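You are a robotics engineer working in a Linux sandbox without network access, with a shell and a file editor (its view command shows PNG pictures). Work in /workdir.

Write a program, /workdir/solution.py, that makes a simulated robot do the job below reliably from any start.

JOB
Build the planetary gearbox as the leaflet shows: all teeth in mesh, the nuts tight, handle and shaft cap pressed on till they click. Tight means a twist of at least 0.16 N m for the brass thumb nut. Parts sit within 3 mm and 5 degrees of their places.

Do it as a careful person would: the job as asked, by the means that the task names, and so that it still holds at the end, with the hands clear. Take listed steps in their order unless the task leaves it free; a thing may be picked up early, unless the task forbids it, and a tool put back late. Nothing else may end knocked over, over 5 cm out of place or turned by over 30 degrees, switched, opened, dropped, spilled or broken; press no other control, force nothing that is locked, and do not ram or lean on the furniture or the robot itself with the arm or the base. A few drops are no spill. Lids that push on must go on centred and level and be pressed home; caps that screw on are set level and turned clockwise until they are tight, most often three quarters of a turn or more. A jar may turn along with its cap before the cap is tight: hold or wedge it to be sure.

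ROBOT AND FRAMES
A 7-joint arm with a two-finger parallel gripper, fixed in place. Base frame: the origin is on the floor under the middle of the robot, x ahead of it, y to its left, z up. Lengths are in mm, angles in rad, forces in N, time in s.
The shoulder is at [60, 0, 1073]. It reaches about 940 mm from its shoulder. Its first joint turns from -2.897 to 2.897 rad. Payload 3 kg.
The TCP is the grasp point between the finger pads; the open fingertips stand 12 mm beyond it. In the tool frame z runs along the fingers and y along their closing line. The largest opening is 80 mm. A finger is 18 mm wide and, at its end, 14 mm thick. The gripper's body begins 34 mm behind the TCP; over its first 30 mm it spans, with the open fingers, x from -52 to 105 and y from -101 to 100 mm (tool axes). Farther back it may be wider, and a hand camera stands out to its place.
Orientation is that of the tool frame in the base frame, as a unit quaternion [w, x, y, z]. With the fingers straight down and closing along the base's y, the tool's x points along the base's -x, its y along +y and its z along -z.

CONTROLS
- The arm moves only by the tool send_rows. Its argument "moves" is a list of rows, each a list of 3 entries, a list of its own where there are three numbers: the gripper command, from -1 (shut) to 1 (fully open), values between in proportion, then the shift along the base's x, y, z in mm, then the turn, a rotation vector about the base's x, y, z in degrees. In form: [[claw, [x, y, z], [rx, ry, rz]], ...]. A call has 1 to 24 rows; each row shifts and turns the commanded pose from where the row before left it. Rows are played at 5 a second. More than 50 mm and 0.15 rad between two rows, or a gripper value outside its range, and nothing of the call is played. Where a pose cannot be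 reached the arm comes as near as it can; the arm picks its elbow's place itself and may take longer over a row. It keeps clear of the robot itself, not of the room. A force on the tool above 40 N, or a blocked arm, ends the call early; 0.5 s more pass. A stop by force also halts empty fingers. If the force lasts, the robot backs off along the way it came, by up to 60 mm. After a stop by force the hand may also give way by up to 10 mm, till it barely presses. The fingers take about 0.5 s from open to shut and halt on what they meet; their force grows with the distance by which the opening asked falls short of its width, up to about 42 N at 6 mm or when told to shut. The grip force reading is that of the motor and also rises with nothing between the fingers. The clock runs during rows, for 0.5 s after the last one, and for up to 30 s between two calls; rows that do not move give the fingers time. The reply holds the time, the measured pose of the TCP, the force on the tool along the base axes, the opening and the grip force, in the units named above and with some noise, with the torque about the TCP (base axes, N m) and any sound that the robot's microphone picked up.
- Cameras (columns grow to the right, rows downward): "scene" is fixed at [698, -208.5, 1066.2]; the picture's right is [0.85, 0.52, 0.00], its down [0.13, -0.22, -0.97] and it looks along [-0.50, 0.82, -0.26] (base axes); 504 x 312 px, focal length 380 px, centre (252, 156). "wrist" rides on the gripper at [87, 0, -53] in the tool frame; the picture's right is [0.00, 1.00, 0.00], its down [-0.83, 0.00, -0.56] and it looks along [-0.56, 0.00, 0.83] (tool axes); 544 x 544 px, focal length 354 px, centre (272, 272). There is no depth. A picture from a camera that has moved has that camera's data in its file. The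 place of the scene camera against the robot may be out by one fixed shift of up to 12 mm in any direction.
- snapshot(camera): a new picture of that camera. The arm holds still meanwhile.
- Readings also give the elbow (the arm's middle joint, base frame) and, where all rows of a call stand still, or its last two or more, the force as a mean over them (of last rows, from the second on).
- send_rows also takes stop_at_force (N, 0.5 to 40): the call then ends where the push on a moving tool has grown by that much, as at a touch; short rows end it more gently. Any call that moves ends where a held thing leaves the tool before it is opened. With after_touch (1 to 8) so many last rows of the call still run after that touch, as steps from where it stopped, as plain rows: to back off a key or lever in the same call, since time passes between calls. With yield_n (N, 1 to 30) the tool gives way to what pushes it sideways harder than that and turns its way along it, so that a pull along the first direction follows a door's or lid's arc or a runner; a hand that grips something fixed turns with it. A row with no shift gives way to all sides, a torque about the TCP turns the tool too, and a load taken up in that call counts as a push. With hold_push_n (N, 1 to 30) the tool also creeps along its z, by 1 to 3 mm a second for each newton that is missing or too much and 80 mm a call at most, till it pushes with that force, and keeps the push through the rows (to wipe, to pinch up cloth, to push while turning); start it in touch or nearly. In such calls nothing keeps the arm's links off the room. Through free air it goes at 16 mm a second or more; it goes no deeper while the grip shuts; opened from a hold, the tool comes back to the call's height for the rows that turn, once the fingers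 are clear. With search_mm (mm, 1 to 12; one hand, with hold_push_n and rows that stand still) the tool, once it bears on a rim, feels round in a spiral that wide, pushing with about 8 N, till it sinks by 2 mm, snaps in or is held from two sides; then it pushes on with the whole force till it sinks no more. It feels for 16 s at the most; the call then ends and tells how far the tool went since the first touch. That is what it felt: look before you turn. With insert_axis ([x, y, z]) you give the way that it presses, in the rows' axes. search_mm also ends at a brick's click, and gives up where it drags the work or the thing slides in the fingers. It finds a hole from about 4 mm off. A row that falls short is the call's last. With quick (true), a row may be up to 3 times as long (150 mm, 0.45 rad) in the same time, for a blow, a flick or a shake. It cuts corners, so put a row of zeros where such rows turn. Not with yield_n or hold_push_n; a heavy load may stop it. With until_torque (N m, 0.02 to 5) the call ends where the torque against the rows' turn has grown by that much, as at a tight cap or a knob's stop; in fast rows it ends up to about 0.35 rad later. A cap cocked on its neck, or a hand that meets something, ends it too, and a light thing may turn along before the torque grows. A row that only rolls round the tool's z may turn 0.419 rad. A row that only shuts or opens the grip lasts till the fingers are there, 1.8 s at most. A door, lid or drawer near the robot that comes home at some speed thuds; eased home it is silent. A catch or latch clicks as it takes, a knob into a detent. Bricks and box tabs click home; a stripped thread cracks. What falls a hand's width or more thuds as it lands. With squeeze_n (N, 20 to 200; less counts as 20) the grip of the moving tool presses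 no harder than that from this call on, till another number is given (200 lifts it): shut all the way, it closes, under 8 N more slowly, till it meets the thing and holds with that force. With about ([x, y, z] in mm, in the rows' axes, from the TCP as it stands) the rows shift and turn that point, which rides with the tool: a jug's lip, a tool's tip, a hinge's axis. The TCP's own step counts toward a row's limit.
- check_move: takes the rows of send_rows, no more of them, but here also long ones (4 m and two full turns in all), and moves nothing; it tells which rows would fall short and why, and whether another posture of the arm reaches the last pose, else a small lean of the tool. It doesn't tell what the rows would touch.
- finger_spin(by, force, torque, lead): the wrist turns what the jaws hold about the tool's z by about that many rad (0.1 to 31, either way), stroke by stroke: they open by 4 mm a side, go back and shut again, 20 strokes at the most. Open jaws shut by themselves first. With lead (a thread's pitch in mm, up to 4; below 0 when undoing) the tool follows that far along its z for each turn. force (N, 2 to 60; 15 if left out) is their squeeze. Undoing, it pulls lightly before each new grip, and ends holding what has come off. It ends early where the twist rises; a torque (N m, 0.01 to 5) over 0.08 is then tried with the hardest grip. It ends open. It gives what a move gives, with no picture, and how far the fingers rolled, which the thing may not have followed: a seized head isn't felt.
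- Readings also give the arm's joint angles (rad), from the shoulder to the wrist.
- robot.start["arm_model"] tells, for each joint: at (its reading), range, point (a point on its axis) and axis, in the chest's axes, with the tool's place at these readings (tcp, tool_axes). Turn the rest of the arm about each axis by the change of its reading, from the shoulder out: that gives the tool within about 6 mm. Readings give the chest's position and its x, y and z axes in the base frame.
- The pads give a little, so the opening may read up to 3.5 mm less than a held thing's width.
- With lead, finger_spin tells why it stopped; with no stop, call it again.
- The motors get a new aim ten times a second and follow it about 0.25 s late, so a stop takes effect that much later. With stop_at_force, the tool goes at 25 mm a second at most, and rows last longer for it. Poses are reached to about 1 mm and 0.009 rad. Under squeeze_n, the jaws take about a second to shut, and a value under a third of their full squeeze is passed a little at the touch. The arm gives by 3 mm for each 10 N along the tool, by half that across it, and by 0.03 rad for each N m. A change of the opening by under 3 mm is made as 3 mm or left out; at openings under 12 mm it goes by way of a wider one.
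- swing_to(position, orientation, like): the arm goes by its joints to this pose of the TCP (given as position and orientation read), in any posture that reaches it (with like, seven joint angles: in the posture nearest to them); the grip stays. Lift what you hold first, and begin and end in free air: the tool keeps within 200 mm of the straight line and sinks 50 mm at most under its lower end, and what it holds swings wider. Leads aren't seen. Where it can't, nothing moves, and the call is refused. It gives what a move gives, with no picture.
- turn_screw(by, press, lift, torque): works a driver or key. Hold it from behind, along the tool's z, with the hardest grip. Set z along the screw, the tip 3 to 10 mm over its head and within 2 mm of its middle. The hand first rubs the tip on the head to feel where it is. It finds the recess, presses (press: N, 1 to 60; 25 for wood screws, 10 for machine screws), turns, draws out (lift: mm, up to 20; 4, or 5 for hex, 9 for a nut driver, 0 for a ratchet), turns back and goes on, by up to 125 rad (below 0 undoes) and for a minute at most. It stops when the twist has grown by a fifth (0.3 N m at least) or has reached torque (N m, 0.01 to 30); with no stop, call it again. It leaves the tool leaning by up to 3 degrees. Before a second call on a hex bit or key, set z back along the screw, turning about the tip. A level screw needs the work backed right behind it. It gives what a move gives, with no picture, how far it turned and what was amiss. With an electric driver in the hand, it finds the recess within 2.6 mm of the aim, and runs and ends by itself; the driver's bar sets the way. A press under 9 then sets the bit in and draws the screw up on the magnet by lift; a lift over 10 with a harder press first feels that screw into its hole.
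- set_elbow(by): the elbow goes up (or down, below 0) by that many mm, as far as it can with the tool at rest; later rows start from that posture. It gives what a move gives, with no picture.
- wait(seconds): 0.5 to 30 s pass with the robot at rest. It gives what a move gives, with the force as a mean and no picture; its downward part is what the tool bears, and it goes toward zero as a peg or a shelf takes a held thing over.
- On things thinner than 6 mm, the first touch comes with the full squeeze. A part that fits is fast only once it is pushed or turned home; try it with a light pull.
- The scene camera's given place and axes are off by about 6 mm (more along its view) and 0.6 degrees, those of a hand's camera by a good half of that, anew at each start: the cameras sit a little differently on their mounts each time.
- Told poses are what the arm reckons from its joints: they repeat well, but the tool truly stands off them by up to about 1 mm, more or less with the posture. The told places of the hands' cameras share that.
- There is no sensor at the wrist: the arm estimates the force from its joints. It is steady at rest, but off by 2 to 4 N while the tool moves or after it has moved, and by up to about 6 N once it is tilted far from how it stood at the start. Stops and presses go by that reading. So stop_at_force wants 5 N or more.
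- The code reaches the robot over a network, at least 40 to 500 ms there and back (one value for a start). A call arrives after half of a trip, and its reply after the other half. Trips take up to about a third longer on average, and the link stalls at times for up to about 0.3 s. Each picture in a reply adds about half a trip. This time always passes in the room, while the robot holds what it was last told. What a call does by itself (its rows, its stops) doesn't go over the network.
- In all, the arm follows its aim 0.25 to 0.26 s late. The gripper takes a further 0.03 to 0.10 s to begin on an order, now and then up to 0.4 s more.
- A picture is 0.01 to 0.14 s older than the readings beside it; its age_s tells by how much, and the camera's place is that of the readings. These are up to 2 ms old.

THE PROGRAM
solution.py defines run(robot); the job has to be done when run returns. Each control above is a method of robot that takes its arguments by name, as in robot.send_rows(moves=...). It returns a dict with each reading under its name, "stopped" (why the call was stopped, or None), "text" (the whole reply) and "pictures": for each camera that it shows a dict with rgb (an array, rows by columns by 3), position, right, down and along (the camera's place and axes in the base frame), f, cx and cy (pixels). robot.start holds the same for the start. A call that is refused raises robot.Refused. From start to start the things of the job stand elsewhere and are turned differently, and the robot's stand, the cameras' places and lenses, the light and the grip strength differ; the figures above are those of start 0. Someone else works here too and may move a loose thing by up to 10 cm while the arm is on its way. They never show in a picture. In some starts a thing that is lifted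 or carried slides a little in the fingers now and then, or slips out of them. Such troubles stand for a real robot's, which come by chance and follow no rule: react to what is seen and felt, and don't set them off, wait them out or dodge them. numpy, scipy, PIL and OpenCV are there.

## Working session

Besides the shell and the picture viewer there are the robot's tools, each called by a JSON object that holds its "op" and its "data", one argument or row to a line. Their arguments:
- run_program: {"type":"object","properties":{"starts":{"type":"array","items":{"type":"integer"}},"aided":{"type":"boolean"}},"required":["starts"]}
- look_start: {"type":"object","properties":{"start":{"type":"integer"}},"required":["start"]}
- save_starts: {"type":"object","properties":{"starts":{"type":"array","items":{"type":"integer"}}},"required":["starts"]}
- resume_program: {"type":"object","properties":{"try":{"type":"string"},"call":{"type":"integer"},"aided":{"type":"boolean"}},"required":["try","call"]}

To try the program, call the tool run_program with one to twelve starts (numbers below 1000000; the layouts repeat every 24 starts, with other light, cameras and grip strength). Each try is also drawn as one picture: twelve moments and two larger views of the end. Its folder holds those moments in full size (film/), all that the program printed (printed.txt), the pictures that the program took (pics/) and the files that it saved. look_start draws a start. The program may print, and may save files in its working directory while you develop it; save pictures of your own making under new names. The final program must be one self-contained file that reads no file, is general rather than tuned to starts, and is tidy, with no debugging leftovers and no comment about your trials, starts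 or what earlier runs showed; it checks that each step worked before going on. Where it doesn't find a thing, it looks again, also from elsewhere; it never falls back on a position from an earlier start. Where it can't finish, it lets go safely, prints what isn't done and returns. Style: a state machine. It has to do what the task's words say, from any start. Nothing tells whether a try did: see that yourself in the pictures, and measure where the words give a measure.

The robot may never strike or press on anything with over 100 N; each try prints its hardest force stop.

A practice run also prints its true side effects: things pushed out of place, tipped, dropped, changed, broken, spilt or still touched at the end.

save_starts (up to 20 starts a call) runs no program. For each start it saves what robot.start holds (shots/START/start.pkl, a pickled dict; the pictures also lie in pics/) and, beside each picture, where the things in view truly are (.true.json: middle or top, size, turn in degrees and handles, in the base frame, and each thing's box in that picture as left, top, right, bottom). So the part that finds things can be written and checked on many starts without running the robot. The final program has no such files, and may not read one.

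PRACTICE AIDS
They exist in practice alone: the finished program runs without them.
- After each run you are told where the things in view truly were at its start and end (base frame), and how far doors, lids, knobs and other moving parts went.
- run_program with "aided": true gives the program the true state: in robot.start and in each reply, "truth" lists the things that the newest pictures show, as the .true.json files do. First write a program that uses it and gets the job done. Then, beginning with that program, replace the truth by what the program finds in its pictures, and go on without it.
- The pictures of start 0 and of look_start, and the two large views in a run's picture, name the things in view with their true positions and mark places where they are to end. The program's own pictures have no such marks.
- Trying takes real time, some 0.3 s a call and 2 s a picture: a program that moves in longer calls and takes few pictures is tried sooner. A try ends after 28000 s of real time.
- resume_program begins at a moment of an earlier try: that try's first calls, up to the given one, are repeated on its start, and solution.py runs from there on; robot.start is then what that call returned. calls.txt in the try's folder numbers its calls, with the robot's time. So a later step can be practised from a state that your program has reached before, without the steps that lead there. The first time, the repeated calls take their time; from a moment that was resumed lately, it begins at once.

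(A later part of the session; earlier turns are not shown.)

```bash
cd /workdir && sed -n 1,420p dev/m7_job.py
```

```text
# ----------------------------------------------------------------------------------------------
# The job, as a state machine: each state is a method that returns the next one.
# ----------------------------------------------------------------------------------------------

SURE, LIKELY = 0.5, 0.36
NUT_TURNS, PITCH = 6.1, 1.0
NUT_TWIST = 0.22  # the 0.16 N m asked for, and a margin for the reading's scatter
PRESSED = {BEARING: 12, CAP: 0, HANDLE: 0}  # the push fits, and the opening of the fingers that press them home
SNUG = (*PRESSED, NUT)  # the parts that have to meet their seat within a millimetre
SEEKING = {  # the turns by which a part feels for its mesh, its hexagon or its posts
    PLANET: (4, 8, 12), SUN: (4, 8, 12), CRANK: (5, 10, 16, 22, 28), RING: (0.7,), BRIDGE: (0.7,)}
NEAR_LOOKS = (150, -50, 0, 30), (190, 40, -15, 40), (150, 0, -15, 110)  # each: height, roll, lean and distance short
WIDE_LOOKS = (200, -80, 0, 0), (200, 80, 0, 0), (220, 0, -20, 160)


class Dropped(Exception):
    """The part has left the fingers."""


class Slipped(Exception):
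    """The fingers have lost their place on the part, but still hold it by something."""


class Stuck(Exception):
    """The job cannot go on."""


class Part:
    """A loose part, and the grasps that have failed on it."""

    def __init__(self, kind, pose):
        self.kind, self.pose = kind, pose
        self.failed, self.ends_known = [], kind.shape not in (CAP, HANDLE)

    @property
    def middle(self):
        return apply(self.pose, self.kind.shape.middle)

    def has_failed(self, tool):
        """Tells whether a grasp is much like one that has failed."""
        return any(np.linalg.norm(difference(tool, failed) / [9, 9, 9, 25, 25, 25]) <= 1 for failed in self.failed)

    def is_gone(self, views):
        """Tells whether the views show the part's place without it."""
        near = nearest_views(views, self.middle)
        return len(near) > 1 and colour_score(self.kind, self.pose[None], near)[0] < 0.08


class Job:
    def __init__(self, robot):
        self.robot, self.arm = robot, Arm(robot)
        self.box = self.room = None
        self.loose, self.missed = [], []  # the parts that lie about, and where one was looked for in vain
        self.hints = []  # the places that had a part's paint but not its edges
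        self.part = self.grasp = self.width = None  # the part in work, the tool's pose on it and its width there
        self.clearance = 13  # how much wider than the part the fingers open
        self.gripped, self.sag = None, 0  # the opening as it was gripped, and how much lower than known it may hang
        self.held = self.taken = None  # the part's pose in the tool frame, as last seen and as it was gripped
        self.last_held = self.last_seen = None
        self.views, self.turned = [], 0  # the pictures of the seat, and the turn that the carrier is to be given
        self.seated_tool, self.drop = None, 0.0  # the tool's pose with the part seated, and how far it stays above that
        self.started = self.fastened = self.hexagon_seen = False
        self.setbacks = self.misses = self.blocked = 0
        self.popped, self.redone, self.doubts = False, [], []

    def run(self):
        state = self.find_foot
        state = getattr(self, "first", state)  # dev
        while state:
            checkpoint(self, state)  # dev
            note("=====", state.__name__, self.box and self.box.done < len(self.box.steps) and self.box.step.kind.name, self.arm.reply["clock"], "call", CALLS[0])  # dev
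            try:
                state = state()
            except Dropped:
                note("DROPPED")  # dev
                self.held, self.last_seen = None, self.arm.pose[:3, 3]
                state = self.search
            except Slipped:
                note("SLIPPED")  # dev
                self.gripped, self.sag = self.arm.gap, 20 + self.part.kind.shape.radius
                state = self.set_down
            except (Stuck, self.robot.Refused) as reason:
                print("Stopped:", reason)
                state = self.withdraw if state != self.withdraw else self.report

    # --- States: finding things ---------------------------------------------------------------

    def find_foot(self):
        """Finds the foot, from the scene picture or by looking round, and calibrates the hand camera on it."""
        arm = self.arm
        sight_fingers(arm.camera, [View(self.robot.start["pictures"]["wrist"], arm.camera, arm.gap)])
        scene = View(self.robot.start["pictures"]["scene"], Camera(), None)
        places = [foot[:3, 3] for foot in self.feet_in(scene, arm.shoulder, 900, 30)[:2]]
        for place in places + [arm.around(640, bearing, TABLE) for bearing in (45, 0, 90, -45, 135, -90)]:
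            self.go(self.over(place, 220, 0, -10, 70))
            view = arm.look()
            for foot in self.feet_in(view, place, 330, 9)[:2]:
                foot, _ = best_of(FOOT, [foot @ turn("z", a) for a in range(-60, 60, 3)], grid(4, 1), [view])
                foot, share = fit(FOOT, foot, [view], [4, 4, 2, 0.5, 0.5, 3])
                if share > SURE:
                    self.box = Gearbox(level(foot))
                    return self.survey
        raise Stuck("the foot was not found")

    def survey(self):
        """Looks at the foot from four sides and over the table on both sides of it."""
        arm, centre = self.arm, self.box.foot[:3, 3]
        close = []
        for roll, opening in ((150, 60), (70, 25), (-70, 45), (0, 80)):
            arm.opening = opening
            self.go(self.over(centre, 160, roll, 0, 10))
            close.append(arm.look())
        sight_fingers(arm.camera, close)
        self.box.foot = calibrate(arm.camera, close, self.box.foot)
        rim = apply(self.box.foot, [polar(r, a) for r in (98, 104) for a in range(0, 360, 6)])
        arm.camera.white = np.median(np.vstack([v.read(v.project(rim[v.shows(rim)])) for v in close]), 0)
        views = self.sweep(((-110, -15, (-130, -260, -380)), (20, -5, (-320, -170, 0, 170, 320, 440)),
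                            (-110, -15, (370, 250, 130))))
        self.box = Gearbox(calibrate(arm.camera, close + [v for v in views if v.shows(centre)], self.box.foot))
        note("FOOT", self.box.foot[:3, 3], yaw_of(self.box.foot), "mount", difference(arm.camera.mount, NOMINAL_MOUNT), arm.camera.white)  # dev
        self.room = Surroundings(close + views, self.box.foot)
        for kind in KINDS.values():
            height = self.room.table + BOARD + min(0.6 * kind.shape.top, 16)
            for part in self.detect(kind, close + views, centre, 560, [height]):
                self.room.add_place(kind.shape, part.pose)
        return self.choose

    def search(self):
        """Looks for a part: where it was last seen, all over the table, then from near by at what might be it."""
        self.setback("it cannot be found")
        self.started = self.fastened = False
        arm, centre = self.arm, self.last_seen
        if self.part in self.loose:
            self.loose.remove(self.part)
            self.missed.append(self.part.middle)
        arm.opening = 80
        views = []
        for radius, stands in ((150, NEAR_LOOKS), (240, WIDE_LOOKS)):
            if centre is not None:
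                views += self.look_from([self.over(centre, *stand) for stand in stands])
            if views:
                self.locate_gearbox(views)
                if self.find_on_seat(views) or self.find_near(views, centre, radius):
                    return self.choose
        for rows in (((-110, -15, (-380, -260, -130, 130, 250, 370)), (20, -5, (440, 320, 170, 0, -170, -320))),
                     ((-190, -15, (-480, -330, -180, 0, 180, 330, 480)), (-40, -5, (580, 500, -450, -540)))):
            views += self.sweep(rows)
            self.locate_gearbox(views)
            kind, heights = self.box.step.kind, self.room.table + np.array([8, 20, 40])
            if self.detect(kind, views, self.box.foot[:3, 3], 660, heights, True) or self.find_on_seat(views):
                return self.choose
        for _, hint in sorted(self.hints, key=lambda item: -item[0])[:4]:
            views = self.look_from([self.over(hint, *stand) for stand in NEAR_LOOKS])
            if views and self.find_near(views, hint, 100):
                return self.choose
        if self.missed:
            self.missed = []
            return self.search
        raise Stuck(f"no {self.box.step.kind.name} was found")

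    # --- States: taking a part ----------------------------------------------------------------

    def choose(self):
        """Picks the loose part for the next step, and a grasp that suits its seat too."""
        box, shape = self.box, self.box.step.kind.shape
        if box.done == len(box.steps):
            return self.inspect
        if (box.done == 0 or shape is NUT) and self.reach_to_spare() < (5 if box.done == 0 else 1):
            return self.draw_near
        parts = [part for part in self.loose if part.kind is box.step.kind]
        for part in parts:
            if not self.started and (self.is_started(part.pose) or self.is_seated(part.pose)):
                self.loose.remove(part)
                if shape not in SNUG:
                    return self.finish(part.pose)
                self.part, self.started = part, True
        if shape is HANDLE and abs(box.crank_offset()) > 8 and self.setbacks < 6:
            self.turned = -round(box.crank_offset())
            return self.steer
        if self.started:
            return self.regrip if shape is NUT else self.press
        if not parts:
            self.part = self.last_seen = None
            return self.search
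        fallen = [part for part in parts if apart(part.pose, box.foot) < 88]
        if shape in (BEARING, RING) and not fallen:
            self.turned = self.carrier_turn()
            if self.turned or np.linalg.norm(box.tip) > 2:
                return self.steer
        if shape is CRANK and not self.hexagon_seen:
            return self.sight_hexagon
        plans = [(plan, part) for part in fallen or parts for plan in [self.plan(part)] if plan]
        if not plans:
            self.part = (fallen or parts)[0]
            return self.make_way
        (_, self.grasp, self.width, self.clearance), self.part = min(plans, key=lambda item: item[0][0])
        return self.approach if self.part.ends_known else self.tell_ends

    def draw_near(self):
        """Draws the foot in by its shaft, just so far that the upright hand can turn the farthest nut."""
        arm, box, lacking = self.arm, self.box, -self.reach_to_spare()
        self.setback("the foot cannot be drawn within reach")
        bearing, lying = arm.bearing(box.foot[:3, 3]), self.obstacles()[len(cloud(box.bodies())):]
        length = np.clip(40, lacking + 8, lacking + 16)
        pull = max((polar(-length / np.cos(np.radians(aside)), bearing + aside) for aside in (0, 8, -8, 16, -16)),
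                   key=lambda way: np.linalg.norm((lying - box.foot[:3, 3] - way)[:, :2], axis=1).min(initial=100))
        arm.opening, height = 24, 90 if box.done else 60
        self.go(hand(apply(box.foot, [0, 0, 125]), bearing))
        self.locate_gearbox([arm.look()])
        if all(arm.trim(hand(apply(box.foot, [0, 0, z]), bearing), 6, stop_at_force=8) for z in (105, height)):
            arm.grip(0)
            before = arm.pose[:3, 3]
            arm.line(shift(pull) @ arm.aim, 3, stop_at_force=30)
            box.foot = shift(*(arm.pose[:3, 3] - before)[:2], 0) @ box.foot
            arm.grip(24)
        arm.rise(135 - height, 10)
        arm.opening = 80
        self.refind_gearbox()
        return self.choose

    def make_way(self):
        """No grasp is left: turns the carrier off the part, tries failed grasps anew, looks again or shoves it."""
        part, fallen = self.part, apart(self.part.pose, self.box.foot) < 88
        self.turned = self.freeing_turn(part) if part.kind.shape is BEARING and fallen else 0
        if self.turned:
            return self.steer
        if part.failed:
            part.failed = []
            return self.choose
        self.blocked += 1
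        if self.blocked > 5:
            raise Stuck(f"the hand cannot get at the {part.kind.name}")
        self.last_seen = part.middle
        on_peg = self.room.is_raised(part.pose) and not fallen
        return self.shove if self.blocked > 1 and not on_peg else self.search

    def shove(self):
        """Pushes a part that cannot be gripped where it lies out into the open, with the shut fingers."""
        arm, stroke = self.arm, self.shoving(self.part)
        if stroke:
            arm.opening = 0
            self.go(shift(0, 0, 45) @ stroke[0])
            if arm.trim(stroke[0], 4, stop_at_force=8):
                arm.line(stroke[1], 2, stop_at_force=10)
                self.last_seen = self.part.middle + arm.pose[:3, 3] - stroke[0][:3, 3]
            arm.rise(45, 10)
        return self.search

    def sight_hexagon(self):
        """Measures the turn of the sun's hexagon, which the crank will hide."""
        box, self.arm.opening = self.box, 80
        views = self.look_from([self.over(box.foot[:3, 3], 135, roll, 0, 0) for roll in (60, -30)])
        self.locate_gearbox(views)
        box.measure_hexagon(views)
        self.hexagon_seen = True
        return self.choose

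    def tell_ends(self):
        """Looks at both ends of the cap or the handle to find out where the hole is."""
        arm, part, views = self.arm, self.part, []
        arm.opening, axis, points = 80, part.pose[:3, 2], self.obstacles()
        for normal in (axis, -axis):
            stands = [self.aimed(part.middle, 135, yaw, lean) for yaw in range(0, 360, 15) for lean in (0, -15)]
            stands = [tool for tool in stands if self.reaches(tool) and overlap(tool, hand_boxes(80), points, 8) < -5]
            facings = [unit((tool @ NOMINAL_MOUNT)[:3, 3] - part.middle) @ normal - abs(arm.posture(tool)[3]) / 2000
                       for tool in stands]
            if max(facings, default=0) > 0.35:
                self.go(stands[np.argmax(facings)])
                views.append(arm.look())
                if not self.resight(views[-1]):
                    return self.search
                if abs(part.pose[:3, 2] @ axis) < 0.9:
                    self.setback("it keeps moving")
                    return self.choose
        part.pose, part.ends_known = oriented(part.kind, part.pose, views, []), True
        return self.choose

    def approach(self):
        """Looks at the part from above, comes down round it and looks again, from another side if it is round."""
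        arm, part = self.arm, self.part
        kind, before, hover = part.kind, part.pose, shift(0, 0, 48) @ self.grasp
        arm.opening = min(80, self.width + 34)
        self.go(hover if kind.period else self.rolled(hover))
        views = [arm.look()]
        if not self.resight(views[0]):
            return self.search
        change = difference(part.pose, before)
        tipped = np.linalg.norm(swing(part.pose[:3, 2], before[:3, 2]))
        if np.linalg.norm(change[:3]) > 7 or tipped > 9 or np.linalg.norm(change[3:]) > 16:
            self.setback("it keeps moving")
            return self.choose
        arm.opening = min(80, self.width + self.clearance)
        if not kind.period:
            self.go(hover)
        arm.trim(shift(0, 0, 32) @ self.grasp_now(before))
        if arm.trim(shift(0, 0, 5) @ self.grasp_now(before), 4, stop_at_force=8):
            views.append(arm.look())
            tilt = 0.4 if tilt_of(part.pose) < 2 else 3
            spin = 3 if kind.period or tilt > 1 else 0.01
            part.pose, share = fit(kind.shape, part.pose, views, [3, 3, 3, tilt, tilt, spin], self.neighbours(part), 7)
            note("DOWN", difference(part.pose, before), share, part.pose[:3, 3]); mark(views[1], "down", [(kind.shape, part.pose)])  # dev
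            if not is_seen(kind, part.pose, views, share, LIKELY - 0.06):
                self.last_seen = part.middle
                arm.rise(40)
                return self.search
            grasp = self.grasp_now(before)
            if arm.trim(grasp, 2.5, stop_at_force=8) or arm.pose[2, 3] - grasp[2, 3] < 1.5:
                self.grasp = grasp
                return self.take
        self.setback("the fingers meet something on their way to it")
        part.failed.append(self.grasp)
        arm.rise(40)
        return self.choose

    def take(self):
        """Shuts the fingers on the part, which centres it between them, and lifts it."""
        arm, part = self.arm, self.part
        held = shift(0, -(inverse(arm.pose) @ self.grasp)[1, 3], 0) @ inverse(arm.pose) @ part.pose
        arm.grip(0)
        if not -5 < arm.gap - self.width < 3:
            part.failed.append(self.grasp)
            self.last_seen = part.middle
            arm.grip(self.width + self.clearance)
            arm.rise(40)
            return self.search
        self.held = self.taken = held
        self.missed = []
        self.loose.remove(part)
        self.gripped, self.sag, self.misses = arm.gap, 0, 0
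        arm.rise(14, 4)
        self.check_grip()
        return self.carry

    # --- States: putting it in its place ------------------------------------------------------

    def carry(self):
        """Takes the part to well above its seat. A snug seat is first seen from another side."""
        step, place = self.box.step, self.placing(self.held, self.width)
        if not place:
            return self.set_down
        self.seated_tool, self.views = self.box.seat(step, place[1]) @ inverse(self.held), []
        above = shift(0, 0, 94 - step.height) @ self.seated_tool
        self.go(self.rolled(above) if step.kind.shape in SNUG else above)
        return self.align

    def align(self):
        """Measures the seat and the held part in one picture, and brings the part just over the seat."""
        arm, box, step = self.arm, self.box, self.box.step
        view, snug = arm.look(), step.kind.shape in SNUG
        view.load = [(step.kind.shape, view.tool @ self.held)]
        self.views = self.views[:1] + [view]
        if not box.measure(self.views) and len(self.views) == 1:
            self.setback("the gearbox cannot be made out")
            self.refind_gearbox()
            return self.carry
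        if not self.resight_held(view):
            raise Slipped
        box.recount(self.views, 0)
        mark(view, "align", box.bodies() + [(step.kind.shape, view.tool @ self.held)])  # dev
        place = self.placing(self.held, self.width, self.seated_tool)
        if not place:
            return self.set_down
        _, twist, self.drop = place
        self.seated_tool = box.seat(step, twist) @ inverse(self.held)
        offset = difference(arm.pose, self.seated_tool)
        note("OFFSET", offset, "drop", self.drop)  # dev
        far = np.linalg.norm(offset[:2]) > 8 or np.linalg.norm(offset[3:]) > 10
        if far:
            if not snug or len(self.views) > 1:
                self.setback("its seat keeps moving")
            self.go(shift(0, 0, 94 - step.height) @ self.seated_tool)
        if self.left() > step.depth + 22:
            arm.trim(shift(0, 0, self.left() - 3) @ self.seated_tool)
            clear = arm.trim(shift(0, 0, step.depth + 7) @ self.seated_tool, 5, stop_at_force=10)
            self.check_grip()
            return self.align if clear else self.back_off
        if far:
            return self.align
        for height in (5.5, 4, 2.5, 1.2):
            arm.trim(shift(0, 0, step.depth + height) @ self.seated_tool)
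            self.check_grip()
            if apart(arm.pose, self.seated_tool) < (0.3 if snug else 0.5):
                break
        note("AIMED", difference(arm.pose, self.seated_tool))  # dev
        return self.start if step.kind.shape in PRESSED else self.lower

    def lower(self):
        """Lets the part down as far as the hand can follow it, feeling for the hole and the mesh."""
        arm, step = self.arm, self.box.step
        shape, entered = step.kind.shape, max(step.depth - 6, self.drop)
        shifts = [shift(polar(radius, angle)) for radius, pitch in ((0.9, 60), (1.8, 40))
                  for angle in range(0, 360, pitch)]
        at_entry = [] if shape in (PLANET, CRANK, NUT) else shifts[:15 if self.misses else 6]
        if not self.probe(at_entry, entered, step.depth - 2.5, 1.5, 8):
            if shape is NUT:
                arm.feel(8, -UP)
                self.check_grip()
                self.seated_tool = shift(*difference(arm.pose, self.seated_tool)[:2], 0) @ self.seated_tool
                self.descend(entered, 1.5, 8)
            if self.left() > step.depth - 2.5 and shape is not CRANK:
                return self.back_off
        if shape is NUT:
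            self.misses = 0
            return self.spin
        centre = shift((self.seated_tool @ self.held)[:3, 3])
        sizes = SEEKING.get(shape, ())[:None if self.misses else 3]
        twists = [centre @ turn("z", sign * size) @ inverse(centre) for size in sizes for sign in (1, -1)]
        force = 9 if shape in (PLANET, SUN, CRANK) else 12
        if self.probe([np.eye(4), *twists, *shifts[:6]], self.drop or -1, self.drop + 2.2, 3, force):
            return self.release
        return self.back_off

    def back_off(self):
        """Lifts a part that did not go down, to look at it again."""
        self.setback("it does not go onto its seat")
        self.misses, self.hexagon_seen, self.views = self.misses + 1, False, []
        self.arm.rise(max(self.box.step.depth + 8 - self.left(), 5), 5)
        self.check_grip()
```

```bash
cd /workdir && sed -n 420,850p dev/m7_job.py
```

```text
        self.check_grip()
        if self.misses > (1 if self.box.step is self.box.crank else 2):
            return self.set_down
        return self.carry if self.box.step.kind.shape in SNUG else self.align

    def spin(self):
        """Runs the nut down its stud, in strokes as long as the wrist and the room allow."""
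        arm = self.arm
        wanted = 360 * (NUT_TURNS if self.held is not None else np.clip(self.left() / PITCH + 0.5, 1, NUT_TURNS))
        first, angle, turned, self.held = arm.aim, 0.0, 0.0, None
        back, forth = (self.free_roll(first, self.width + 10, limit) for limit in (-330, 330))
        if forth - back < 70:
            raise Stuck("there is no room to turn the nut")
        while turned < wanted:
            if arm.opening or forth < 60:
                arm.roll(first, angle, back, self.width + 10)
                angle = back
            stroke = min(forth - angle, max(wanted - turned, 30))
            turned += stroke
            first = shift(0, 0, -min(PITCH * stroke / 360, max(self.left(), 0))) @ first
            arm.roll(first, angle, angle + stroke, 0)
            angle, arm.opening = angle + stroke, self.width + 10
        arm.roll(first, angle, np.clip(angle, back, forth - 60), self.width + 10)
        return self.tighten

    def regrip(self):
        """Brings the open fingers round a nut that sits on its stud."""
        arm, box, step = self.arm, self.box, self.box.step
        point, yaw, self.width = step.kind.grips[0]
        self.last_held = inverse(hand(point, yaw) @ shift(0, 0, -FINGERTIP))
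        place = self.placing(self.last_held, self.width + 6)
        if not place:
            raise Stuck("the hand cannot get at the nut")
        arm.opening = self.width + 12
        self.go(shift(0, 0, 35) @ box.seat(step, place[1]) @ inverse(self.last_held))
        views = [arm.look()]
        pose, share = self.sight_on_seat(views)
        if not is_seen(step.kind, pose, views, share, LIKELY) or not self.is_started(pose):
            self.last_seen = pose[:3, 3]
            return self.search
        self.seated_tool = box.seat(step, place[1]) @ inverse(self.last_held)
        for height in (25, max(self.misfit(pose)[1], 0)):
            arm.trim(shift(0, 0, height) @ self.seated_tool, 4, stop_at_force=8)
        return self.spin

    def tighten(self):
        """Turns the nut on in small steps until the twist has risen and the pads ride over its corners."""
        arm = self.arm
        twists, risen = [arm.twist()], False
        arm.grip(0)
        gaps = [arm.gap]
        while len(twists) < 20 and not self.fastened:
            arm.play([arm.aim @ turn("z", 2.5)])
            twists.append(arm.twist())
            gaps.append(arm.gap)
            risen |= twists[-1] - min(twists) > NUT_TWIST
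            self.fastened = risen and (np.ptp(gaps) > 0.15 or self.misses > 1)
        arm.play([arm.aim @ turn("z", angle) for angle in (2.5, 5)])
        arm.grip(self.width + 10)
        note("TWIST", self.fastened, np.array(twists), np.array(gaps))  # dev
        self.misses += 1
        return self.retreat if self.fastened or self.misses > 5 else self.spin

    def start(self):
        """Pushes a bearing, the cap or the handle on until it stays there, following the carrier if that tips."""
        arm, box, step = self.arm, self.box, self.box.step
        self.descend(step.depth - 1.8, 1.5, 8)
        self.rock(box.pressed_tip())
        axis, touch = box.seat(step)[:3, 2], arm.pose
        if self.misses:
            arm.feel(12, -axis)
            self.listen()
            self.check_grip()
        for force in (9, 13, 17):
            if np.linalg.norm(arm.pose[:3, 3] - touch[:3, 3]) < 6 and not self.fastened:
                arm.push(force, 1.2, -axis)
                self.listen()
                self.check_grip()
        arm.push(4, 1.6, -axis)
        view = arm.look()
        view.load = [(step.kind.shape, view.tool @ self.held)]
        box.measure([view])
        self.resight_held(view)
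        _, height, tilt = self.misfit(arm.pose @ self.held)
        note("STARTED", np.array([_, height, tilt])); mark(view, "start", box.bodies() + [(step.kind.shape, view.tool @ self.held)])  # dev
        if not self.fastened and (height > step.depth - (5 if tilt > 12 else 3.2) or tilt > 20):
            self.rock(0.55 * box.tip)
            if step.kind.shape is not BEARING or self.comes_free():
                return self.back_off
        self.held, self.started = None, True
        arm.grip(self.width + 10)
        arm.line(shift(max(18, step.kind.shape.top + 6) * axis) @ arm.aim, 6)
        box.tip = 0.55 * box.tip
        return self.press

    def press(self):
        """Pushes the started part home with the fingertips."""
        arm, box, step = self.arm, self.box, self.box.step
        shape, plan = step.kind.shape, self.pressing(arm.pose)
        if not plan:
            if shape is not BEARING:
                raise Stuck(f"the hand cannot press the {step.kind.name} home")
            self.turned = self.carrier_turn()
            return self.steer
        arm.opening, touch = PRESSED[shape], plan[1]
        self.go(shift(0, 0, step.depth + 18) @ box.seat(step) @ touch)
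        views = [arm.look()]
        pose, share = self.sight_on_seat(views)
        aside, height, tilt = self.misfit(pose)
        if not is_seen(step.kind, pose, views, share, LIKELY - 0.06) or aside > 2.8 or tilt > 20:
            self.last_seen = pose[:3, 3]
            return self.search
        for clearance in (9, 3, 0.5):
            arm.trim(box.seat(step) @ shift(0, 0, height + clearance) @ touch, 6, stop_at_force=12)
        self.rock(box.pressed_tip())
        seat = box.seat(step)
        self.seated_tool, self.last_held = seat @ touch, inverse(touch)
        for force in (23, 30, 30):
            arm.push(force, 2.4, -seat[:3, 2])
            self.listen()
            note("PRESSED", self.left(), self.fastened)  # dev
            if self.fastened or shape is BEARING and self.left() < 0.3:
                break
        arm.push(4, 1.6, -seat[:3, 2])
        arm.line(shift((step.depth + 4) * seat[:3, 2]) @ arm.aim, 5)
        box.tip = 0.55 * box.tip
        return self.retreat

    def steer(self):
        """Takes the carrier by a pin or the crank by its arm, levels it and turns it as the next step needs it."""
        arm, box, turned = self.arm, self.box, self.turned
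        step, width = (box.crank, 16) if box.crank in box.seated else (box.carrier, 7.7)
        self.setback(f"the {step.kind.name} does not stay where it is put")
        arm.opening, hold = width + 10.5, self.steering(step, width + 10.5, turned)
        before = box.seat(step) @ hold
        self.go(shift(0, 0, 28) @ before)
        if not box.measure([arm.look()]) or apart(before, box.seat(step) @ hold) > 12:
            self.refind_gearbox()
            return self.choose
        if all([arm.trim(box.seat(step) @ shift(0, 0, height) @ hold, 6, stop_at_force=8) for height in (13, 0)]):
            if np.linalg.norm(box.tip) > 2:
                arm.grip(0)
                self.rock(0 * UP)
            arm.grip(width + 4.3)
            if turned:
                angles = np.linspace(0, turned + np.copysign(3, turned), 2 + abs(turned) // 6)[1:]
                arm.play([box.motion(box.tip, angle) @ arm.aim for angle in angles])
                box.angle += turned / step.ratio
        arm.grip(width + 10.5)
        arm.rise(40, 10)
        views = [arm.look()]
        box.measure(views)
        box.recount(views, self.started)
        return self.choose

    def release(self):
        self.held = None
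        self.arm.grip(self.width + 6)
        return self.retreat

    def retreat(self):
        self.arm.rise(max(35, 92 - self.box.step.height - self.left()), 10)
        self.arm.grip(80)
        return self.check

    def check(self):
        """Makes sure by sight that the part sits in its place, and that it has clicked or is tight if it has to."""
        arm, box, step = self.arm, self.box, self.box.step
        views = [arm.look()]
        twist = yaw_of(inverse(box.seat(step)) @ self.seated_tool @ self.last_held)
        while True:
            pose, share = self.sight_on_seat(views, twist)
            nearly = self.is_started(pose) and self.misfit(pose)[1] < 3
            clicked = self.fastened and step.kind.shape in PRESSED and nearly
            if is_seen(step.kind, pose, views, share, LIKELY - 0.04) and (clicked or self.is_seated(pose)):
                if self.fastened or step.kind.shape not in (NUT, CAP, HANDLE):
                    return self.finish(pose)
                if self.started and self.misses > 0:
                    self.doubts.append(f"the {step.kind.name} is down, but was not felt or heard to be fast")
                    return self.finish(pose)
            if share > LIKELY and self.is_started(pose):
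                self.setback("it does not go home")
                self.started, self.misses = True, self.misses + 1
                return self.choose
            if len(views) == 2:
                self.last_seen = pose[:3, 3]
                return self.search
            self.go(self.over(pose[:3, 3], 140, 50 if arm.posture(arm.pose)[3] < 0 else -50, 0, 0))
            views.append(arm.look())

    def finish(self, pose):
        self.box.add(pose)
        self.listen()
        self.part, self.started, self.fastened = None, False, False
        self.setbacks = self.misses = self.blocked = 0
        return self.choose

    def set_down(self):
        """Puts the held part on a free spot of a board, as upright as the hand can get it, to take it anew."""
        arm, part = self.arm, self.part
        self.setback("it cannot be held in a way that fits")
        rest = self.resting(self.held, self.width, arm.pose[:3, 3])
        if not rest:
            raise Stuck(f"there is no place to put the {part.kind.name} down")
        self.put_down(rest[1])
        pose = rest[1] @ self.last_held
        self.last_seen = apply(pose, part.kind.shape.middle)
        if self.sag or tilt_of(tidied(part.kind, pose)) > 30:
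            return self.search
        part.pose = level(tidied(part.kind, pose))
        part.pose[2, 3], part.failed = self.room.table + BOARD, []
        self.loose.append(part)
        return self.choose

    # --- States: the end ----------------------------------------------------------------------

    def inspect(self):
        """Looks the finished gearbox over from two sides, and goes back to a part that has come off or loose."""
        box = self.box
        views = self.look_from([self.over(box.foot[:3, 3], 165, roll, 0, 10) for roll in (-45, 45)])
        self.locate_gearbox(views)
        bodies, amiss = box.bodies(), []
        for k, step in enumerate(box.steps, 1):
            if step.height > 50:
                shape, seat = bodies[k]
                sigma = [1, 1, 1, 1, 1, 2 if step.kind.period else 0.01]
                pose, share = fit(shape, seat, views, sigma, bodies[:k] + bodies[k + 1:], 4)
                error = difference(pose, seat)
                note("INSPECT", step.kind.name, error, share); mark(views[1], "inspect", bodies[::-1])  # dev
                in_place = np.linalg.norm(error[:3]) <= 2.5 and tilt_of(pose) <= 5
                if not (in_place and is_seen(step.kind, pose, views, share, LIKELY)) or shape is CAP and self.popped:
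                    amiss.append(step)
        for step in amiss:
            if step.kind.shape in SNUG and step not in self.redone:
                box.reopen(step)
                self.redone.append(step)
                self.started, self.popped = True, self.popped and step.kind.shape is not CAP
                return self.choose
        self.doubts += [f"the {step.kind.name} is not seen in its place at the end" for step in amiss]
        return self.withdraw

    def withdraw(self):
        """Puts down what is still in the fingers and takes the hand away."""
        arm = self.arm
        try:
            if self.held is not None:
                arm.rise(max(0, self.room.table + 95 - lowest(self.part.kind.shape, arm.pose @ self.held)), 5)
                rest = self.resting(self.held, self.width, arm.pose[:3, 3])
                if rest:
                    self.put_down(rest[1])
        except (Dropped, Slipped):
            arm.grip(80)
        arm.rise(max(0, TABLE + 170 - arm.pose[2, 3]), 10)
        return self.report

    def report(self):
        box = self.box or Gearbox()
        left = [step.kind.name for step in box.steps[box.done:]]
        print("Not fitted: " + ", ".join(left) + "." if left else "All parts of the gearbox are fitted.")
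        for doubt in self.doubts:
            print("Not made sure of:", doubt)

    # --- Seeing -------------------------------------------------------------------------------

    def feet_in(self, view, centre, radius, spread):
        """Rough poses of the foot that a view suggests, the likeliest first."""
        points = [point for point in propose(BASE, [view], centre, radius, [TABLE + 8])
                  if 300 < self.arm.range(point) < 880 and view.shows(point)]
        turns, shifts = [turn("z", angle) for angle in range(0, 120, 10)], grid(spread, spread / 9)
        found = [best_of(FOOT, [shift(*point[:2], TABLE) @ t for t in turns], shifts, [view]) for point in points[:10]]
        return [pose for pose, _ in sorted(found, key=lambda item: -item[1])]

    def locate_gearbox(self, views):
        """Follows the gearbox in those views that show it, also if it was pushed aside."""
        box = self.box
        views = nearest_views(views, box.foot[:3, 3], 2)
        if not views or box.measure(views):
            return
        for foot in self.feet_in(views[0], box.foot[:3, 3], 200, 9)[:2]:
            foot[2, 3] = self.room.table
            push = shift(foot[:3, 3] - box.foot[:3, 3])
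            turns = [push @ box.foot @ turn("z", a) for a in range(-60, 60, 2)]
            riders = [(shape, push @ pose) for shape, pose in box.bodies()[1:]]
            foot, _ = best_of(FOOT, turns, grid(4, 1), views, riders)
            before, box.foot = box.foot, foot
            if box.measure(views):
                return
            box.foot = before

    def refind_gearbox(self):
        self.locate_gearbox(self.look_from([self.over(self.box.foot[:3, 3], 200, roll, -10, 40) for roll in (-40, 40)]))

    def find_on_seat(self, views):
        """Tells whether the missing part is on its own seat after all."""
        kind, near = self.box.step.kind, nearest_views(views, self.box.seat(self.box.step)[:3, 3], 2)
        if len(near) < 2:
            return False
        pose, share = self.sight_on_seat(near)
        found = share > SURE - 0.05 and colour_score(kind, pose[None], near)[0] > 0.25
        if found and (self.is_started(pose) or self.is_seated(pose)):
            self.loose.append(Part(kind, pose))
            return True
        return False

    def find_near(self, views, centre, radius):
        """Looks for the missing part round a point, and for others that have left their places there."""
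        gone = [part for part in self.loose if apart(part.middle, centre) < 120 and part.is_gone(views)]
        note("GONE", [(part.kind.name, part.middle) for part in gone])  # dev
        self.loose = [part for part in self.loose if part not in gone]
        kinds = dict.fromkeys([self.box.step.kind] + [part.kind for part in gone])
        heights = self.room.table + np.arange(8, 90, 12)
        return [self.detect(kind, views, centre, radius, heights, True) for kind in kinds][0]

    def detect(self, kind, views, centre, radius, heights, tumbled=False):
        """Adds to the loose parts those of a kind that the views show and that are not yet known."""
        wanted = kind.count - sum(item.kind is kind for item in self.loose + self.box.seated)
        known = self.box.bodies() + [(part.kind.shape, part.pose) for part in self.loose]
        taken = cloud([body for body in known if body[0] is not FOOT])
        fixed = cloud([body for k, body in enumerate(known) if 0 < k <= self.box.done or body[0] is kind.shape])
        if kind.shape is HANDLE:
            views = [view.without(known[0], known[1:]) for view in views]
        found, tried, beyond_doubt, self.hints = [], 0, 0.72 if kind.shape is HANDLE else 0.6, []
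        for point in propose(kind, views, centre, radius, heights, lambda p: self.ceiling(kind, p) + kind.shape.reach):
            near = nearest_views(views, point)
            if (len(near) < 2 or self.room.covers(point) or self.arm.range(point) > 930
                    or not tumbled and apart(point, self.box.foot) < 95
                    or kind.period <= 60 and np.linalg.norm(taken - point, axis=1).min(initial=99) < 6):
                continue
            others = [body for body in known if apart(body[1], point) < body[0].radius + 110]
            pose, share = recognise(kind, near, point, others, tumbled)
            tried += 1
            share -= 0.12 * sum(np.linalg.norm(place - point) < 22 for place in self.missed)
            if share > LIKELY and self.can_rest(kind, pose, fixed if tumbled and share > SURE else taken):
                shown = np.mean([view.sees(apply(pose, kind.shape.cloud[::7]), others) for view in near])
                found.append((share * min(1, 0.5 + shown), Part(kind, pose)))
            elif self.room.is_by_a_board(point) or apart(point, self.box.foot) < 170:
                self.hints.append((share, point))
            note("  seen", kind.name, point, share, pose is not None and (pose[:3, 3], round(tilt_of(pose)), self.can_rest(kind, pose, taken)))  # dev
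            if sum(share > beyond_doubt for share, _ in found) >= wanted or tried >= wanted + 6:
                break
        new = []
        for _, part in sorted(found, key=lambda item: -item[0]):
            if len(new) < wanted and all(np.linalg.norm(part.middle - other.middle) > 12 for other in new):
                new.append(part)
        self.loose += new
        note("DETECT", kind.name, [(p.pose[:3, 3], round(tilt_of(p.pose))) for p in new])  # dev
        return new

    def can_rest(self, kind, pose, taken):
        """Tells whether a pose is one that something supports, and no other part's place."""
        bottom, middle = lowest(kind.shape, pose), apply(pose, kind.shape.middle)
        distance, small = apart(middle, self.box.foot), kind.shape.radius < 25
        ground = self.room.ground(middle) if small else self.room.table
        low = self.room.table + 8 if distance < 88 - kind.shape.reach else ground - 4
        sunk = FOOT.contains(apply(inverse(self.box.foot) @ shift(0, 0, 4) @ pose, kind.shape.cloud)).mean()
        shared = kind.shape.contains(apply(inverse(pose), taken)).sum()
        is_peg = kind.shape is HANDLE and self.room.has_peg(middle)
        return low < bottom < self.ceiling(kind, middle) and sunk < 0.2 and shared < 25 and not is_peg

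    def ceiling(self, kind, points):
        """The greatest height at which a part's underside can rest at each of the points."""
        distances = np.linalg.norm(points[..., :2] - self.box.foot[:2, 3], axis=-1)
        return self.room.table + np.where(distances < 90 + kind.shape.radius, 95, 30)

    def neighbours(self, part):
        bodies = self.box.bodies() + [(other.kind.shape, other.pose) for other in self.loose if other is not part]
        return [body for body in bodies if apart(body[1], part.pose) < body[0].radius + 100]

    def resight(self, view):
        """Refines the pose of the part in work from near by. Tells whether it is still about there."""
        part, kind, others = self.part, self.part.kind, self.neighbours(self.part)
        self.last_seen = part.middle
        flat = tilt_of(part.pose) < 2.5
        pose, _ = best_of(kind.shape, [level(part.pose) if flat else part.pose], grid(5, 0.7), [view], others)
        tilt, spin = 0.3 if flat else 4, 4 if kind.period or not flat else 0.01
        pose, share = fit(kind.shape, pose, [view], [2, 2, 1.5, tilt, tilt, spin], others, 4)
        note("RESIGHT", difference(pose, part.pose), share, colour_score(kind, pose[None], [view])); mark(view, "hover", [(kind.shape, pose)])  # dev
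        if share < LIKELY + 0.06:
            other, better = recognise(kind, [view], part.middle, others)
            if better > share + 0.08:
                pose, share, part.ends_known = likest(kind, other, part.pose), better, kind.shape not in (CAP, HANDLE)
        part.pose = oriented(kind, pose, [view], others)
        return is_seen(kind, pose, [view], share, LIKELY)

    def resight_held(self, view):
        """Measures how the part sits in the fingers: as it was gripped, or else swivelled and slid."""
        kind, others, view.load = self.part.kind, self.box.bodies(), []
        across, spin = (1, 2) if kind.period else (0.3, 0.01)
        sigma = [across, 0.5, 1, 0.7, 1.5, spin]
        pose, share = fit(kind.shape, view.tool @ self.taken, [view], sigma, others, 5, view.tool)
        note("HELD", difference(inverse(view.tool) @ pose, self.taken), share)  # dev
        angles = np.linspace(-1, 1, 17) * (40 if kind.period <= 60 else 20)
        turns = [view.tool @ shift(0, 0, 7) @ turn("y", a) @ shift(0, 0, -7) @ self.taken for a in angles]
        taken = self.taken  # dev
        for reach, across, margin in ((0.7, 0.6, 0.05), (8.4, 3, 0.09)):
            if share < 0.7 - margin * 2:
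                shifts = [(x, 0, z) for x in np.arange(-reach, reach + 0.1, 0.7) for z in np.arange(-8, 10.1, 0.6)]
                slid, _ = best_of(kind.shape, turns, np.array(shifts) @ view.tool[:3, :3].T, [view], others)
                slid, better = fit(kind.shape, slid, [view], [across, 0.5, 3, 1.5, 6, spin], others, 4, view.tool)
                note("SLID", reach, difference(inverse(view.tool) @ slid, taken), better)  # dev
                colours = colour_score(kind, np.array([slid, pose]), [view])
                note("COLOURS", colours)  # dev
                if better + 0.6 * min(colours[0] - colours[1], 0.1) > share + margin:
                    pose, share, self.taken = slid, better, inverse(view.tool) @ slid
        seen = is_seen(kind, pose, [view], share, 0.25)
        if seen:
            self.held = inverse(view.tool) @ pose
        view.load = [(kind.shape, view.tool @ self.held)]
        return seen

    def sight_on_seat(self, views, twist=0.0):
        """Measures the gearbox and the next part, somewhere on its way down. Gives its pose and the fit's share."""
        box, step = self.box, self.box.step
        shape, period = step.kind.shape, step.kind.period
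        box.measure(views, [(shape, box.seat(step, twist))])
        turns = [box.seat(step, twist + a) for a in (range(-12, 13, 3) if period else [0])]
        pose, _ = best_of(shape, turns, np.outer(np.arange(-2, step.depth, 0.7), turns[0][:3, 2]), views, box.bodies())
        pose, share = fit(shape, pose, views, [0.4, 0.4, 1, 1.5, 1.5, 3 if period else 0.01], box.bodies(), 3)
        note("ON SEAT", difference(pose, box.seat(step, twist)), share); mark(views[-1], "check", box.bodies() + [(shape, pose)])  # dev
        return pose, share

    def misfit(self, pose):
        """How far the next part stands aside from its seat's axis and above its seat, and its tilt."""
        error = inverse(self.box.seat(self.box.step)) @ tidied(self.box.step.kind, pose)
        return np.linalg.norm(error[:2, 3]), error[2, 3], tilt_of(error)

    def is_seated(self, pose):
        aside, height, tilt = self.misfit(pose)
        return aside < 2.2 and -3.5 < height < (1.3 if self.box.step.kind.shape in PRESSED else 2.2) and tilt < 4.5

    def is_started(self, pose):
```

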